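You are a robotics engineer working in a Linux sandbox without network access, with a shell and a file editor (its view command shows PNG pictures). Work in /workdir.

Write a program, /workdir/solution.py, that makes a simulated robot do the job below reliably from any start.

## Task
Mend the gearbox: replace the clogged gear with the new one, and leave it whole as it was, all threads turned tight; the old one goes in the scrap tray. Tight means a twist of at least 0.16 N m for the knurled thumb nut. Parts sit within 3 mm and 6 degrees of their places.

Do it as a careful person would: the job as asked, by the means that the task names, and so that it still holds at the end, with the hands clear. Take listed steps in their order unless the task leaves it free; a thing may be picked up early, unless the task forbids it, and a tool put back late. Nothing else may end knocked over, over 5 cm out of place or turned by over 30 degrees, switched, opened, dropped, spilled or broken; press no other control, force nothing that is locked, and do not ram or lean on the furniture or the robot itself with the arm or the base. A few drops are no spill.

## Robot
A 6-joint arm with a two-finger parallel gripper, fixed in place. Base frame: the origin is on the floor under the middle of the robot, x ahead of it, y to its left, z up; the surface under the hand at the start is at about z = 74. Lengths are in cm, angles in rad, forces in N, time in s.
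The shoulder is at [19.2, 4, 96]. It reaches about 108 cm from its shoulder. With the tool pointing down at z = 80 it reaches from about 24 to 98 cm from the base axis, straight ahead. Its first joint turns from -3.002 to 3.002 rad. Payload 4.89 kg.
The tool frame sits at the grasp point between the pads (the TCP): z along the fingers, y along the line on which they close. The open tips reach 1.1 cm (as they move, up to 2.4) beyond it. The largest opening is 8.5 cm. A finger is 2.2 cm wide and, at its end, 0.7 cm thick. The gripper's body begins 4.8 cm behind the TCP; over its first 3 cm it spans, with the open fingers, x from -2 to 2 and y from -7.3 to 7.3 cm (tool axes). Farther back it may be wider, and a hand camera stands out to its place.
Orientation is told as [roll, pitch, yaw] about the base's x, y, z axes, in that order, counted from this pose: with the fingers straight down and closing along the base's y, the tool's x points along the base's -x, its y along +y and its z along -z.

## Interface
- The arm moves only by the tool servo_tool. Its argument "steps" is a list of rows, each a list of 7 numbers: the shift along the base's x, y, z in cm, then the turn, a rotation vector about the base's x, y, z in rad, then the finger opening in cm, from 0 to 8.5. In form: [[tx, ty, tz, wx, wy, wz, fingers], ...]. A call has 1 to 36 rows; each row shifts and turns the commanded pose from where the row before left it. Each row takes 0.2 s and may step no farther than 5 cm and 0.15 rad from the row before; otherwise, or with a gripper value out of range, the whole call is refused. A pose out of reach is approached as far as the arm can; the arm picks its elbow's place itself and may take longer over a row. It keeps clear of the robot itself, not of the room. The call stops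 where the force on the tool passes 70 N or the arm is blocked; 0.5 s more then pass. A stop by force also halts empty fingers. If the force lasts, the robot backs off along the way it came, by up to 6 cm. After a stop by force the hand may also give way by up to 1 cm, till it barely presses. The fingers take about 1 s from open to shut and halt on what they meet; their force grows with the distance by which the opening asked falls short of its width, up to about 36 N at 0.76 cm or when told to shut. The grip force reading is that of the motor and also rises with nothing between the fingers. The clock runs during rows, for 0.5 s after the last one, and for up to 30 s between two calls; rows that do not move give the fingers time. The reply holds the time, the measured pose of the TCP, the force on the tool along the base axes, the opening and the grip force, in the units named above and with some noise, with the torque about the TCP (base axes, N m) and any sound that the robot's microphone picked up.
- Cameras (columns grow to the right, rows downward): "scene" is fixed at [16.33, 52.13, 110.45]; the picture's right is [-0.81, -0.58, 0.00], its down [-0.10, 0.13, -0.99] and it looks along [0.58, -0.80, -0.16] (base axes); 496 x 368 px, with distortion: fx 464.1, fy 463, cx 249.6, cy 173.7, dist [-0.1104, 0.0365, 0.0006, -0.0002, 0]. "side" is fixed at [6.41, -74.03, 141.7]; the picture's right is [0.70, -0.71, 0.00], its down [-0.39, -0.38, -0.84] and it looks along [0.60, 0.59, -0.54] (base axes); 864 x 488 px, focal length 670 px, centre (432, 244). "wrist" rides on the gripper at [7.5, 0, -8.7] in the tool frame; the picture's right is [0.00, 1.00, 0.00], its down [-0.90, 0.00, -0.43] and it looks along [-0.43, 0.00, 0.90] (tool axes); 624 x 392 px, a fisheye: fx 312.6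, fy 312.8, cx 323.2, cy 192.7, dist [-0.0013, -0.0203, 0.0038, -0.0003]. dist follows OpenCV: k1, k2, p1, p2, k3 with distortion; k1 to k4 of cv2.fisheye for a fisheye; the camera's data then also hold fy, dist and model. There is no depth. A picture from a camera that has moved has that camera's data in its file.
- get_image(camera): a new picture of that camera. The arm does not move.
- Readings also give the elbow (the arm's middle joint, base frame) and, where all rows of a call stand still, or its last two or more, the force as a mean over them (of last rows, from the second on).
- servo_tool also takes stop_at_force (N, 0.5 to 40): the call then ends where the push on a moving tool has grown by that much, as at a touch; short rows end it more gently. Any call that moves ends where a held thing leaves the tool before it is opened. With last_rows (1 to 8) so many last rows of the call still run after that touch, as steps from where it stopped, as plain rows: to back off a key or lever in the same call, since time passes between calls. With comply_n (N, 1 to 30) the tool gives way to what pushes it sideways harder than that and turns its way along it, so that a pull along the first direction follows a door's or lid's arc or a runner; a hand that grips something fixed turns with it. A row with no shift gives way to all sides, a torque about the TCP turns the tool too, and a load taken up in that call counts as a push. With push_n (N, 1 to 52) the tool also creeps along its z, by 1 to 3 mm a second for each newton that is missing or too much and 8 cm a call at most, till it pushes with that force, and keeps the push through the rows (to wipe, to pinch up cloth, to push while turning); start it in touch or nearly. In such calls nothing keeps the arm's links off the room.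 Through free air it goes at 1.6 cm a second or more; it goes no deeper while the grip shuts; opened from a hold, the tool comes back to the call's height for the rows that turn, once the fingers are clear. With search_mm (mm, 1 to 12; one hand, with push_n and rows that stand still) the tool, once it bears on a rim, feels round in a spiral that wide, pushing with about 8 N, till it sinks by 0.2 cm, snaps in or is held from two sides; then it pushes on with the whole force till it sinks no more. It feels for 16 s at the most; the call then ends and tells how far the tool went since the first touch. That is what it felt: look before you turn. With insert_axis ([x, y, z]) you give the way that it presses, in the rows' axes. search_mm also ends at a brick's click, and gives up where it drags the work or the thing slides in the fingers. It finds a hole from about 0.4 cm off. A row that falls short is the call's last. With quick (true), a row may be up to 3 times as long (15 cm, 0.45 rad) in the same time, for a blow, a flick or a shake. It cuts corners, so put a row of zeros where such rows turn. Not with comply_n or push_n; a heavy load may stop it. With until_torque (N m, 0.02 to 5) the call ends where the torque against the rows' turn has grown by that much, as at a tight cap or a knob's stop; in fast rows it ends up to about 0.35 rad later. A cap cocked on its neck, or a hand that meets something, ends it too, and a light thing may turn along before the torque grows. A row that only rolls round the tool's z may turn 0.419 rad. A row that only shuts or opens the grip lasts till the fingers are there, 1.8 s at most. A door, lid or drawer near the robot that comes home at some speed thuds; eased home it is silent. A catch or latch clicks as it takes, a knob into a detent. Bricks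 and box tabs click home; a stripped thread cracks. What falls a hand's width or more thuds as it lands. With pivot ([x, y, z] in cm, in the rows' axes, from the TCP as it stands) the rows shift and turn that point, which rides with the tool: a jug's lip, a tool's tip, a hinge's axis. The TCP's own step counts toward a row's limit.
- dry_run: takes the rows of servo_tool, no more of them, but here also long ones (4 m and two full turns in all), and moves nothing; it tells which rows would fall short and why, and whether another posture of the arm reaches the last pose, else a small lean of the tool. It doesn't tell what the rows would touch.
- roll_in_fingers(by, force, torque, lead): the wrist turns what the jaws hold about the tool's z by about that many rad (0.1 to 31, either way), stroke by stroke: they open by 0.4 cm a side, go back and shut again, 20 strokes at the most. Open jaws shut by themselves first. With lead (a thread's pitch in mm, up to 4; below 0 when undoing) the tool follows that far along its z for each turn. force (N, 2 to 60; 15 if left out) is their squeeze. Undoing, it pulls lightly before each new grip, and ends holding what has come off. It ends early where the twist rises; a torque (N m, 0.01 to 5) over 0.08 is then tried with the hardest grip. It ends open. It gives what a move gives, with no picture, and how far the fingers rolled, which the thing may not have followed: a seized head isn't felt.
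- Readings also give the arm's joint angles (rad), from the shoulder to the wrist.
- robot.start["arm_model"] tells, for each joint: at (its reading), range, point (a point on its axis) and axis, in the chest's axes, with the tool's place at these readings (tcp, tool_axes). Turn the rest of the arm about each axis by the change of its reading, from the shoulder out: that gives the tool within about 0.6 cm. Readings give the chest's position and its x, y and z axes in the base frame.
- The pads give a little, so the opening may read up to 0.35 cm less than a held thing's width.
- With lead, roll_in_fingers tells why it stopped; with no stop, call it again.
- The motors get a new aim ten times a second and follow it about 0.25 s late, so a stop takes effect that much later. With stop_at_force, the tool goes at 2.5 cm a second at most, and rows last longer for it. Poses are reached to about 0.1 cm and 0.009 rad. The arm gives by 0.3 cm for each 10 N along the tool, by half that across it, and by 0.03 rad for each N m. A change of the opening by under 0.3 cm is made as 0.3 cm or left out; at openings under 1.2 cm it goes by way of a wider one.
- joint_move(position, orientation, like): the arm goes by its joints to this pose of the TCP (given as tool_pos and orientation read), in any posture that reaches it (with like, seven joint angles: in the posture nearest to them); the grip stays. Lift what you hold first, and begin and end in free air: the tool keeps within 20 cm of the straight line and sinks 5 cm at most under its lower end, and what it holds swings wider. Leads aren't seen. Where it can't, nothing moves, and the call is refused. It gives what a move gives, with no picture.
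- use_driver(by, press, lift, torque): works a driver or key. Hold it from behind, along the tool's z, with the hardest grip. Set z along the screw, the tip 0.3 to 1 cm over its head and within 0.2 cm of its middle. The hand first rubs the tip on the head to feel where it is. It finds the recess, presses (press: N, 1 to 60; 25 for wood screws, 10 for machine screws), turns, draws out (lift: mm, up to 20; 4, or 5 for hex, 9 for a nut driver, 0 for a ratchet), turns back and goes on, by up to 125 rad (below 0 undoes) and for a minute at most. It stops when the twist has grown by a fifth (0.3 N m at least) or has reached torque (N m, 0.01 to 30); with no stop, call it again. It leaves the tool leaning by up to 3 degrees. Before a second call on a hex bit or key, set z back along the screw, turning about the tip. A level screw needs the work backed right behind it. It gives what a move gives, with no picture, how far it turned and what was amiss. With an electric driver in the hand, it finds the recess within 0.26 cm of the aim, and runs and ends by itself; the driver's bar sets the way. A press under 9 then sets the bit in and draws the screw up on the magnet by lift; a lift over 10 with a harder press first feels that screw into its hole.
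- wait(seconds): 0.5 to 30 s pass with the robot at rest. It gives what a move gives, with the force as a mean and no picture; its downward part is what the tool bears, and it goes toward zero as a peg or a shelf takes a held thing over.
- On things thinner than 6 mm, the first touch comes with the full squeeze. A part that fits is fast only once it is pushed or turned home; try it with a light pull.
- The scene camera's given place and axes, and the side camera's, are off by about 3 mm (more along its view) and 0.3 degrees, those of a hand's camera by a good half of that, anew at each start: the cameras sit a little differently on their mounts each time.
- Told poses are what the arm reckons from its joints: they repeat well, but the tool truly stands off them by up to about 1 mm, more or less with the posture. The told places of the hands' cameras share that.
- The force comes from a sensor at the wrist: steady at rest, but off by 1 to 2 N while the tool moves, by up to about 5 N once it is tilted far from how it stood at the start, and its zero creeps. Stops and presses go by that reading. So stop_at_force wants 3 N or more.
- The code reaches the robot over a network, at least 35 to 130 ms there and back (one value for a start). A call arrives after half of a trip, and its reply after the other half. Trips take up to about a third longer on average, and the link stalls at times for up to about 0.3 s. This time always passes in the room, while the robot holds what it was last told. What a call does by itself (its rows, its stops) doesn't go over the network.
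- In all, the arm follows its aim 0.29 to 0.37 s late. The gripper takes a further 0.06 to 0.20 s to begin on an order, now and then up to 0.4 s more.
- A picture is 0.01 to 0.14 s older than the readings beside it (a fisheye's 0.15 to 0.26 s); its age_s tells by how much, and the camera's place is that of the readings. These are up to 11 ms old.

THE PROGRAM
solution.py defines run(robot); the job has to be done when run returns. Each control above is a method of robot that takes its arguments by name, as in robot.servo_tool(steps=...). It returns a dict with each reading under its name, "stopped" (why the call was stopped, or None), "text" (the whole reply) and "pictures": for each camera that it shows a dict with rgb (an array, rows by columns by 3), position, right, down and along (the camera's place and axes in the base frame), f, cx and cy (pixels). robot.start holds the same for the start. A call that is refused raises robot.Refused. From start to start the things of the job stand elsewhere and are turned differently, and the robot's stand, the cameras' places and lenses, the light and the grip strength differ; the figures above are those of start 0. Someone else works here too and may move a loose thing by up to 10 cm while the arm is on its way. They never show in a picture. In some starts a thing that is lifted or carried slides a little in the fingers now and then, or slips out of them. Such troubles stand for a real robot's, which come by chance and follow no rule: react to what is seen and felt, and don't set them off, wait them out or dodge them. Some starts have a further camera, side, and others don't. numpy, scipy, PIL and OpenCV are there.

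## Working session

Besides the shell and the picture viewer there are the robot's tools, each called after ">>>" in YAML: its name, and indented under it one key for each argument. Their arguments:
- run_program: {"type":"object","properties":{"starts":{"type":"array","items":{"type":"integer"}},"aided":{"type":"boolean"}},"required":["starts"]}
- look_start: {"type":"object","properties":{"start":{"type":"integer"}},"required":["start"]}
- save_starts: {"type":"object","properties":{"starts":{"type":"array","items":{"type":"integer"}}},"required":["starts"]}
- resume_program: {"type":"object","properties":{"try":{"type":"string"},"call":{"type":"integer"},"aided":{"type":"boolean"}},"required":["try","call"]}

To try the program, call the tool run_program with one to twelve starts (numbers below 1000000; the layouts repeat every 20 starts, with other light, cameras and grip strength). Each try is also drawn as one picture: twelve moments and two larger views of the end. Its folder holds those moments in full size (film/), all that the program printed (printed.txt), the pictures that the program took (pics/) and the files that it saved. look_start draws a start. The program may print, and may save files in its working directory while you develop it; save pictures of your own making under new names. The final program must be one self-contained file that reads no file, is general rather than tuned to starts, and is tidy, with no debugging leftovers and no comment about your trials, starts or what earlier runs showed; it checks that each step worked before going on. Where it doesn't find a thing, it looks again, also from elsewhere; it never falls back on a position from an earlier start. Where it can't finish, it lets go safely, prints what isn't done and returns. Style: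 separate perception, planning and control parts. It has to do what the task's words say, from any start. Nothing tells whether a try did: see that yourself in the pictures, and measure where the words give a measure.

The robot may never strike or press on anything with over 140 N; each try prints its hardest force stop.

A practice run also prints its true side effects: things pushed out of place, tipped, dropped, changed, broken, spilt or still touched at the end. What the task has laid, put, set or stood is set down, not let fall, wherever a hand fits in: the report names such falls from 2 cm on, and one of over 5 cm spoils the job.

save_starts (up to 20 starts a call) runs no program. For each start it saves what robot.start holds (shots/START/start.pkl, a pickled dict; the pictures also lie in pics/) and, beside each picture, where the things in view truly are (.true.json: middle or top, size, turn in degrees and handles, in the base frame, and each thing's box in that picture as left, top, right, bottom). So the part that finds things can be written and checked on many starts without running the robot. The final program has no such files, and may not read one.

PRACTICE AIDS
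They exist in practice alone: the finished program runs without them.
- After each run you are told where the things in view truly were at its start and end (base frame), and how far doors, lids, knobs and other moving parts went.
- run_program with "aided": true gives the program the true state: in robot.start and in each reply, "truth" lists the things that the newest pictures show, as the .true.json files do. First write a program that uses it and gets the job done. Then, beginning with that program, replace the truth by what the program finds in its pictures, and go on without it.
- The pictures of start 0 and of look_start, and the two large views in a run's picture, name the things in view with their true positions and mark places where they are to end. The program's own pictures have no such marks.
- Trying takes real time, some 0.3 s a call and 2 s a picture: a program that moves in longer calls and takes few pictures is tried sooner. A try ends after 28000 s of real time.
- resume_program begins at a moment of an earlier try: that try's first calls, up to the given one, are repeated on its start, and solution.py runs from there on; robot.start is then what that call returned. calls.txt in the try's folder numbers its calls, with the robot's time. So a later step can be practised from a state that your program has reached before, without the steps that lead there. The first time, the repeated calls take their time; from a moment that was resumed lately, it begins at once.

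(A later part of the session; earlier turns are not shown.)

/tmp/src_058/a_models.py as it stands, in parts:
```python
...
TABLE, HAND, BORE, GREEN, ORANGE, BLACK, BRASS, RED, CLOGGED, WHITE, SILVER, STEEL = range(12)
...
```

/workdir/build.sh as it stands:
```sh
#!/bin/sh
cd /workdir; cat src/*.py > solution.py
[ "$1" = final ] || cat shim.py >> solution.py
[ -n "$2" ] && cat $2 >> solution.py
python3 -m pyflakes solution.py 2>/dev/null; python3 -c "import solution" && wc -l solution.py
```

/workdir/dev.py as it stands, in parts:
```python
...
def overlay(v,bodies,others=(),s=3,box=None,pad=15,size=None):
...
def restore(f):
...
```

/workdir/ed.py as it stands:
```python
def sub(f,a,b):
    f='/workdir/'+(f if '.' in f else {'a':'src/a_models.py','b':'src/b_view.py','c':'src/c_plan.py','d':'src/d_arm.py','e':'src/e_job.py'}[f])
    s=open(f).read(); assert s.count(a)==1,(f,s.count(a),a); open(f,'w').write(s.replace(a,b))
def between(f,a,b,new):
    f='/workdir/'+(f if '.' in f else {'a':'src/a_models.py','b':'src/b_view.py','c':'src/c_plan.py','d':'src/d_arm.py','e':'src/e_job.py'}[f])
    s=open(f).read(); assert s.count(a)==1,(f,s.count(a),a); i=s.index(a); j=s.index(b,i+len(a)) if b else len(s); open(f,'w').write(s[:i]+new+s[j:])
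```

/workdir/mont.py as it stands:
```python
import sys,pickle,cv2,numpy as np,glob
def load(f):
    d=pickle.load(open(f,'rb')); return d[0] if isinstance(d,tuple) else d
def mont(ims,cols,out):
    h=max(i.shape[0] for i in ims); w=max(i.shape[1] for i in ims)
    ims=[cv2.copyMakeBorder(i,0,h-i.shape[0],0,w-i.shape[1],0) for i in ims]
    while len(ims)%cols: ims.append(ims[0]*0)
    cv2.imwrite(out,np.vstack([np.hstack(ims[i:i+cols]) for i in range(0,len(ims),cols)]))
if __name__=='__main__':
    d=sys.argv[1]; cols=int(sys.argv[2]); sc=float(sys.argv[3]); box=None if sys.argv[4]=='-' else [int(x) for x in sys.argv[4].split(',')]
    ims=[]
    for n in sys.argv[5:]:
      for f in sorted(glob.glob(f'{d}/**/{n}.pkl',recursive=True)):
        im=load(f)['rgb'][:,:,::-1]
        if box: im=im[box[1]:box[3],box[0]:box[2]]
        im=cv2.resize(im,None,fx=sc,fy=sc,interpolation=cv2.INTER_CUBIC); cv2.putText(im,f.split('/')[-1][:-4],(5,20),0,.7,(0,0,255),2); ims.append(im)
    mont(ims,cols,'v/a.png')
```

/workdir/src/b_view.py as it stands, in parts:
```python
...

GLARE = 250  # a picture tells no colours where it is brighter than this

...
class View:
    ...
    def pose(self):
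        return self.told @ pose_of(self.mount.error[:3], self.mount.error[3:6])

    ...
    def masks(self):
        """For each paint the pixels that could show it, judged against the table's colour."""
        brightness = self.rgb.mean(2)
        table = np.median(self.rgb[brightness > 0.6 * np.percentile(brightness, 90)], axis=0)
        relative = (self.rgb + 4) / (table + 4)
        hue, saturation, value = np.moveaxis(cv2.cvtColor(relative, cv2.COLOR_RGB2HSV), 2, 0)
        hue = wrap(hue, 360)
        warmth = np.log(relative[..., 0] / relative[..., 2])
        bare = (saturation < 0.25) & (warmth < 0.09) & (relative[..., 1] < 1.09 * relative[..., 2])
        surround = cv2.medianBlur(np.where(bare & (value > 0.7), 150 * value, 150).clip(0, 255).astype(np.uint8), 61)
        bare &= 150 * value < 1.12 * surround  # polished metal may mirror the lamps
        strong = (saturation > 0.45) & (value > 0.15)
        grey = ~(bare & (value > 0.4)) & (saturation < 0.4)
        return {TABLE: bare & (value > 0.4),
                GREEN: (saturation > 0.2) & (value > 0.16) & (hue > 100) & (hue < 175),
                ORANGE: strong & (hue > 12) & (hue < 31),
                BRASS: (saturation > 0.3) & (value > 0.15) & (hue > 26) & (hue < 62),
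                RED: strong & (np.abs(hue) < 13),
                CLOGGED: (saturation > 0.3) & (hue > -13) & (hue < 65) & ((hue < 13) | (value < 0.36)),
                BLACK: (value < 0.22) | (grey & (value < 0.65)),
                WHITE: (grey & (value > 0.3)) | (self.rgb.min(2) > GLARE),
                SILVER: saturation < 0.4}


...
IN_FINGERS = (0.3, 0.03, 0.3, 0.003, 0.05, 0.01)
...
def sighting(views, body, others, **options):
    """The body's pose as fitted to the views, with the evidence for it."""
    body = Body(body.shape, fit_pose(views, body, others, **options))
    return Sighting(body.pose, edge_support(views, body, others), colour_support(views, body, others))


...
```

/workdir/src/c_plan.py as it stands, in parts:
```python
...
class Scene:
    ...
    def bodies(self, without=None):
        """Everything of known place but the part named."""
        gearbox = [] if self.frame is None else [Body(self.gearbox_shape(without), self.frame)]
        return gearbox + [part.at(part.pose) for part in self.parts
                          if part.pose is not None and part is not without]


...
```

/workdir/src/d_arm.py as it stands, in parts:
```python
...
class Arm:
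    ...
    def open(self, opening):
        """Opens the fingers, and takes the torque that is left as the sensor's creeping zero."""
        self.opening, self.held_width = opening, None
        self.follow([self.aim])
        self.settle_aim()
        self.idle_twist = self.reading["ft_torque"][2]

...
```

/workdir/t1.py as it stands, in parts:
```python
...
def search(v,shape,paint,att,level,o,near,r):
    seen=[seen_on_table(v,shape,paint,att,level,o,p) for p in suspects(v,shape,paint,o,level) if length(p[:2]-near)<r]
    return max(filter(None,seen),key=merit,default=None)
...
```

>>> resume_program:
  try: "067_start502"
  call: 155
  aided: true

```text
start 502: the program ran to its end; ended at 758 s after 231 calls; force stops 0; side effects: none; picture: runs/068_start502/film.png
truly, at the start (base frame, cm): new gear middle [79.8, -3.4, 74.7], turned 88.0 degrees; filament guide middle [63.0, -10.7, 80.7], turned -90.0 degrees; large reduction gear middle [63.0, -10.0, 82.4], turned -90.0 degrees; gear cover middle [63.0, -10.0, 82.6], turned -90.0 degrees; bracket fan middle [63.0, -10.0, 84.4], turned -90.0 degrees; knurled thumb nut middle [58.8, -10.0, 85.2], turned -90.0 degrees; knurled thumb nut middle [67.2, -10.0, 85.2], turned -90.0 degrees; clogged gear middle [63.0, -10.0, 80.5], turned -90.0 degrees; scrap tray top [69.0, -40.0, 74.4], turned -90.0 degrees
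truly, at the end (base frame, cm): new gear middle [63.0, -10.0, 80.5], turned 150.0 degrees; filament guide middle [63.0, -10.7, 80.7], turned -90.0 degrees; large reduction gear middle [48.1, -1.5, 74.9], turned -91.0 degrees; gear cover middle [50.5, 18.5, 75.1], turned -90.0 degrees; bracket fan middle [60.1, 8.5, 74.7], turned -91.0 degrees; knurled thumb nut middle [48.1, -11.0, 75.2], turned -102.0 degrees; knurled thumb nut middle [55.5, -23.0, 75.2], turned -108.0 degrees; clogged gear middle [69.0, -40.0, 75.1], turned -150.0 degrees; scrap tray top [69.0, -40.0, 74.4], turned -90.0 degrees
[549.9] fit the large gear: it has shifted in the fingers
[577.8] fit the large gear: it has shifted in the fingers
[605.6] fit the large gear: it has shifted in the fingers
[633.1] fit the large gear: it has shifted in the fingers
[660.5] fit the large gear: it has shifted in the fingers
[687.6] fit the large gear: it has shifted in the fingers
[714.7] fit the large gear: it has shifted in the fingers
[741.7] fit the large gear: it has shifted in the fingers
[758.1] Stopped: no success in 8 attempts. Not done: fit the large gear, fit the gear cover, fit the fan bracket, fit the first thumb nut, fit the second thumb nut, see that the clogged gear is in the tray.
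```

```bash
cd /workdir && grep -E "in_fingers|confirm" runs/068_start502/log.txt | cut -c1-130 | head -14; cat > /tmp/m4.py <<'EOF'
from dev import *
import re
L=[l for l in open('runs/068_start502/log.txt') if 'in_fingers' in l]
ims=[]
for l in L[2:4]:
    n=int(re.search(r'p(\d+)',l).group(1))
    s,v,st=restore(f'runs/068_start502/p{n:03d}.pkl'); (b,),v.carried=v.carried,()
    seen=sighting([v],b,s.bodies(),spread=IN_FINGERS,axes=v.hand.pose[:3,:3])
    ims+=[overlay(v,[b],s.bodies(),pad=15,size=420)[:340],overlay(v,[b._replace(pose=seen.pose)],s.bodies(),pad=15,size=420)[:340]]
h=min(i.shape[0] for i in ims); cv2.imwrite('/tmp/m.png',np.hstack([i[:h] for i in ims[:3]]))
EOF
python3 /tmp/m4.py
```

```text
   p2 confirm: d [ 0.015  0.012 -0.   ] w [-0.    -0.     0.002] e 0.90 c 0.75
   p4 confirm: d [0.062 0.002 0.   ] w [ 0.    -0.    -0.002] e 0.96 c 0.93
   p6 confirm: d [-0.03  0.13  0.  ] w [-0.    -0.001 -0.006] e 0.95 c 0.79
   p7 confirm: d [-0.001 -0.002  0.   ] w [-0.    -0.001  0.004] e 0.93 c 0.86
   p8 confirm: d [0.031 0.016 0.   ] w [ 0.     0.    -0.001] e 0.95 c 0.88
   p9 confirm: d [0.005 0.026 0.   ] w [-0. -0. -0.] e 0.95 c 0.94
   p10 in_fingers: d [-0.039 -0.032  0.083] w [ 0.011 -0.006 -0.   ] e 0.92 c 0.89
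   p12 confirm: d [0.055 0.013 0.   ] w [ 0.    -0.    -0.004] e 0.97 c 0.49
   p13 in_fingers: d [-0.022  0.019  0.109] w [ 0.     0.013 -0.005] e 0.95 c 0.96
   p15 confirm: d [0. 0. 0.] w [0. 0. 0.] e 0.00 c 0.80
   p16 confirm: d [0.07 0.23 0.  ] w [-0.  0. -0.] e 0.41 c 0.61
   p17 confirm: d [-0.007 -0.003 -0.   ] w [-0. -0.  0.] e 0.90 c 0.56
   p18 in_fingers: d [-0.025  0.015  0.019] w [-0.     0.013 -0.   ] e 0.86 c 0.21
   p19 confirm: d [ 0.013 -0.015 -0.   ] w [ 0.    -0.     0.001] e 0.89 c 0.73
```

View /tmp/m.png

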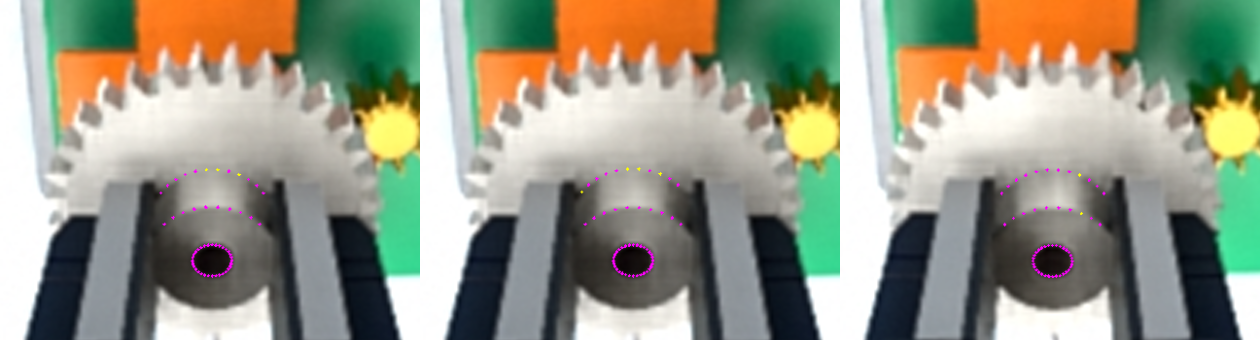

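```bash
cd /workdir && cat > /tmp/e7.py <<'EOF'
from ed import *
sub('b','''        strong = (saturation > 0.45) & (value > 0.15)
        grey = ~(bare & (value > 0.4)) & (saturation < 0.4)
''','''        strong, pale = (saturation > 0.45) & (value > 0.15), saturation < 0.4
        grey = pale & ~(bare & (value > 0.4))
        tintless = np.maximum(self.rgb.max(2), table.max()) > GLARE
''')
sub('b','''                WHITE: (grey & (value > 0.3)) | (self.rgb.min(2) > GLARE),
                SILVER: saturation < 0.4}''','''                WHITE: (grey | (pale & tintless)) & (value > 0.3),
                SILVER: pale}''')
sub('b','''GLARE = 250  # a picture tells no colours where it is brighter than this''','''GLARE = 250  # where a picture is brighter than this, pale things can't be told apart by their tint''')
EOF
python3 /tmp/e7.py && cat > /tmp/extra.py <<'EOF'
INJECT=dict(p={'nut':.08,'bracket':.08,'cover':.08,'large gear':.25,'guide':.08,'clogged gear':0,'new gear':.08},each=1,most=2,tilted=.2,seed=7)
EOF
./build.sh dev /tmp/extra.py
```

```text
2082 solution.py
```

>>> run_program:
  starts: [502,77,315,121,641,50]
  aided: true

```text
start 502: the program ran to its end; ended at 1117 s after 514 calls; force stops 0; side effects: none; picture: runs/069_start502/film.png
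truly, at the start (base frame, cm): new gear middle [79.8, -3.4, 74.7], turned 88.0 degrees; filament guide middle [63.0, -10.7, 80.7], turned -90.0 degrees; large reduction gear middle [63.0, -10.0, 82.4], turned -90.0 degrees; gear cover middle [63.0, -10.0, 82.6], turned -90.0 degrees; bracket fan middle [63.0, -10.0, 84.4], turned -90.0 degrees; knurled thumb nut middle [58.8, -10.0, 85.2], turned -90.0 degrees; knurled thumb nut middle [67.2, -10.0, 85.2], turned -90.0 degrees; clogged gear middle [63.0, -10.0, 80.5], turned -90.0 degrees; scrap tray top [69.0, -40.0, 74.4], turned -90.0 degrees
truly, at the end (base frame, cm): new gear middle [63.0, -10.0, 80.5], turned 150.0 degrees; filament guide middle [63.1, -10.7, 80.7], turned -90.0 degrees; large reduction gear middle [63.0, -9.9, 82.4], turned -89.0 degrees; gear cover middle [63.0, -10.0, 82.6], turned -90.0 degrees; bracket fan middle [63.1, -9.9, 84.4], turned -90.0 degrees; knurled thumb nut middle [58.8, -9.9, 85.2], turned 1.0 degrees; knurled thumb nut middle [67.2, -9.9, 85.2], turned 4.0 degrees; clogged gear middle [71.0, -42.3, 75.1], turned -146.0 degrees; scrap tray top [69.0, -40.0, 74.4], turned -90.0 degrees; scrap tray middle [69.0, -40.0, 75.5], turned -90.0 degrees; leaflet middle [93.9, -16.4, 87.3], turned -94.0 degrees
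[329.7] take off the gear cover: injected
[644.9] fit the filament guide: injected
[1117.4] The gearbox is mended.

start 77: the program ran to its end; ended at 1129 s after 541 calls; force stops 0; side effects: none; picture: runs/069_start77/film.png
truly, at the start (base frame, cm): new gear middle [68.6, -26.6, 74.7], turned 35.0 degrees; filament guide middle [73.0, -15.7, 80.7], turned -90.0 degrees; large reduction gear middle [73.0, -15.0, 82.4], turned -90.0 degrees; gear cover middle [73.0, -15.0, 82.6], turned -90.0 degrees; bracket fan middle [73.0, -15.0, 84.4], turned -90.0 degrees; knurled thumb nut middle [68.8, -15.0, 85.2], turned -90.0 degrees; knurled thumb nut middle [77.2, -15.0, 85.2], turned -90.0 degrees; clogged gear middle [73.0, -15.0, 80.5], turned -90.0 degrees; scrap tray top [79.0, -45.0, 74.4], turned -90.0 degrees
truly, at the end (base frame, cm): new gear middle [73.0, -14.9, 80.5], turned 97.0 degrees; filament guide middle [72.9, -15.7, 80.7], turned -90.0 degrees; large reduction gear middle [73.0, -15.0, 82.4], turned -90.0 degrees; gear cover middle [73.1, -15.0, 82.6], turned -90.0 degrees; bracket fan middle [73.0, -15.0, 84.4], turned -90.0 degrees; knurled thumb nut middle [68.8, -14.9, 85.2], turned -157.0 degrees; knurled thumb nut middle [77.2, -14.9, 85.2], turned 2.0 degrees; clogged gear middle [79.0, -45.0, 75.1], turned -150.0 degrees; scrap tray top [79.0, -44.9, 74.4], turned -90.0 degrees; scrap tray middle [79.0, -44.9, 75.5], turned -90.0 degrees; leaflet middle [105.9, -20.6, 87.3], turned -98.0 degrees
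[149.6] take off the second thumb nut: injected
[757.7] fit the filament guide: injected
[1128.6] The gearbox is mended.

start 315: the program ran to its end; ended at 1119 s after 503 calls; force stops 0; side effects: none; picture: runs/069_start315/film.png
truly, at the start (base frame, cm): new gear middle [53.5, -18.3, 74.7], turned 106.0 degrees; filament guide middle [63.0, -10.7, 80.7], turned -90.0 degrees; large reduction gear middle [63.0, -10.0, 82.4], turned -90.0 degrees; gear cover middle [63.0, -10.0, 82.6], turned -90.0 degrees; bracket fan middle [63.0, -10.0, 84.4], turned -90.0 degrees; knurled thumb nut middle [58.8, -10.0, 85.2], turned -90.0 degrees; knurled thumb nut middle [67.2, -10.0, 85.2], turned -90.0 degrees; clogged gear middle [63.0, -10.0, 80.5], turned -90.0 degrees; scrap tray top [69.0, -40.0, 74.4], turned -90.0 degrees
truly, at the end (base frame, cm): new gear middle [63.0, -9.9, 80.5], turned 156.0 degrees; filament guide middle [63.0, -10.7, 80.7], turned -90.0 degrees; large reduction gear middle [63.0, -10.0, 82.4], turned -90.0 degrees; gear cover middle [63.0, -10.0, 82.6], turned -90.0 degrees; bracket fan middle [63.1, -10.0, 84.4], turned -90.0 degrees; knurled thumb nut middle [58.8, -9.9, 85.2], turned -55.0 degrees; knurled thumb nut middle [67.2, -9.9, 85.2], turned -88.0 degrees; clogged gear middle [68.9, -39.9, 75.1], turned -147.0 degrees; scrap tray top [69.0, -39.9, 74.4], turned -90.0 degrees; scrap tray middle [69.0, -39.9, 75.5], turned -90.0 degrees
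[312.5] take off the fan bracket: injected
[559.8] take off the filament guide: injected
[676.6] scrap the clogged gear: it slipped out of the fingers
[1118.7] The gearbox is mended.

start 121: the program ran to its end; ended at 1126 s after 521 calls; force stops 0; side effects: none; picture: runs/069_start121/film.png
truly, at the start (base frame, cm): new gear middle [66.8, -17.1, 74.7], turned -135.0 degrees; filament guide middle [58.0, -10.7, 80.7], turned -90.0 degrees; large reduction gear middle [58.0, -10.0, 82.4], turned -90.0 degrees; gear cover middle [58.0, -10.0, 82.6], turned -90.0 degrees; bracket fan middle [58.0, -10.0, 84.4], turned -90.0 degrees; knurled thumb nut middle [53.8, -10.0, 85.2], turned -90.0 degrees; knurled thumb nut middle [62.2, -10.0, 85.2], turned -90.0 degrees; scrap tray top [64.0, -40.0, 74.4], turned -90.0 degrees; scrap tray middle [64.0, -40.0, 75.5], turned -90.0 degrees
truly, at the end (base frame, cm): filament guide middle [58.0, -10.7, 80.7], turned -90.0 degrees; large reduction gear middle [58.0, -9.9, 82.4], turned -90.0 degrees; gear cover middle [58.0, -10.0, 82.6], turned -90.0 degrees; bracket fan middle [58.0, -10.0, 84.4], turned -90.0 degrees; knurled thumb nut middle [53.8, -9.9, 85.2], turned -2.0 degrees; knurled thumb nut middle [62.2, -9.9, 85.2], turned -95.0 degrees; clogged gear middle [64.1, -39.9, 75.1], turned -150.0 degrees; scrap tray top [64.0, -40.0, 74.4], turned -90.0 degrees; scrap tray middle [64.0, -40.0, 75.5], turned -90.0 degrees; leaflet middle [81.6, -6.4, 87.3], turned -86.0 degrees
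[273.9] take off the first thumb nut: injected
[499.5] take off the fan bracket: injected
[564.9] take off the fan bracket: it had to be drawn into the open first
[1126.4] The gearbox is mended.

start 641: the program ran to its end; ended at 1102 s after 521 calls; force stops 0; side effects: none; picture: runs/069_start641/film.png
truly, at the start (base frame, cm): new gear middle [66.8, -17.2, 74.7], turned -135.0 degrees; filament guide middle [58.0, -10.7, 80.7], turned -90.0 degrees; large reduction gear middle [58.0, -10.0, 82.4], turned -90.0 degrees; gear cover middle [58.0, -10.0, 82.6], turned -90.0 degrees; bracket fan middle [58.0, -10.0, 84.4], turned -90.0 degrees; knurled thumb nut middle [53.8, -10.0, 85.2], turned -90.0 degrees; knurled thumb nut middle [62.2, -10.0, 85.2], turned -90.0 degrees; scrap tray top [64.0, -40.0, 74.4], turned -90.0 degrees
truly, at the end (base frame, cm): new gear middle [58.0, -10.0, 80.5], turned -73.0 degrees; filament guide middle [57.9, -10.7, 80.7], turned -90.0 degrees; large reduction gear middle [58.0, -10.0, 82.4], turned -89.0 degrees; gear cover middle [58.0, -9.9, 82.6], turned -90.0 degrees; bracket fan middle [58.0, -10.0, 84.4], turned -90.0 degrees; knurled thumb nut middle [53.8, -10.0, 85.2], turned -1.0 degrees; knurled thumb nut middle [62.2, -10.0, 85.2], turned 0.0 degrees; clogged gear middle [64.0, -40.0, 75.1], turned -150.0 degrees; scrap tray top [64.0, -40.0, 74.4], turned -90.0 degrees; scrap tray middle [64.0, -40.0, 75.5], turned -90.0 degrees; leaflet middle [81.6, -6.4, 87.3], turned -86.0 degrees
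[289.5] take off the fan bracket: injected
[434.4] take off the fan bracket: it slipped out of the fingers
[529.9] take off the large gear: injected
[727.3] fit the large gear: it has shifted in the fingers
[821.5] fit the fan bracket: it has shifted in the fingers
[849.7] fit the fan bracket: it has shifted in the fingers
[1102.4] The gearbox is mended.

start 50: the program ran to its end; ended at 1048 s after 497 calls; force stops 0; side effects: none; picture: runs/069_start50/film.png
truly, at the start (base frame, cm): new gear middle [83.9, -23.7, 74.7], turned 71.0 degrees; filament guide middle [73.0, -15.7, 80.7], turned -90.0 degrees; large reduction gear middle [73.0, -15.0, 82.4], turned -90.0 degrees; gear cover middle [73.0, -15.0, 82.6], turned -90.0 degrees; bracket fan middle [73.0, -15.0, 84.4], turned -90.0 degrees; knurled thumb nut middle [68.8, -15.0, 85.2], turned -90.0 degrees; knurled thumb nut middle [77.2, -15.0, 85.2], turned -90.0 degrees; scrap tray top [79.0, -45.0, 74.4], turned -90.0 degrees
truly, at the end (base frame, cm): new gear middle [73.0, -14.9, 80.5], turned 133.0 degrees; filament guide middle [73.0, -15.7, 80.7], turned -90.0 degrees; large reduction gear middle [73.0, -15.0, 82.4], turned -90.0 degrees; gear cover middle [73.0, -14.9, 82.6], turned -90.0 degrees; bracket fan middle [73.0, -14.9, 84.4], turned -90.0 degrees; knurled thumb nut middle [68.8, -14.9, 85.2], turned -43.0 degrees; knurled thumb nut middle [77.2, -14.9, 85.2], turned 2.0 degrees; clogged gear middle [79.1, -44.9, 75.1], turned -150.0 degrees; scrap tray top [79.0, -45.0, 74.4], turned -90.0 degrees; scrap tray middle [79.0, -45.0, 75.5], turned -90.0 degrees; leaflet middle [103.9, -15.4, 87.3], turned -82.0 degrees
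[292.0] take off the fan bracket: injected
[345.7] take off the gear cover: it slipped out of the fingers
[416.8] take off the gear cover: injected
[1047.9] The gearbox is mended.
```

```bash
cd /workdir && cat build.sh && ./build.sh final && wc -l solution.py && awk 'length>120{print FILENAME": "FNR}' solution.py; grep -n -i "inject\|truth\|debug\|open(\|imwrite\|pickle\|trial\|start [0-9]" solution.py | head -20; ls runs | tail -15
```

```text
#!/bin/sh
cd /workdir; cat src/*.py > solution.py
[ "$1" = final ] || cat shim.py >> solution.py
[ -n "$2" ] && cat $2 >> solution.py
python3 -m pyflakes solution.py 2>/dev/null; python3 -c "import solution" && wc -l solution.py
1991 solution.py
1991 solution.py
1395:    def open(self, opening):
1641:                    self.arm.open(min(OPEN, self.arm.width + SLACK))
1715:        self.arm.open(self.scene.grasp.opening)
1978:            self.arm.open(min(OPEN, self.arm.width + SLACK))
058_start502
058_start503
067_start502
067_start663
067_start683
067_start723
067_start745
067_start77
068_start502
069_start121
069_start315
069_start50
069_start502
069_start641
069_start77
```

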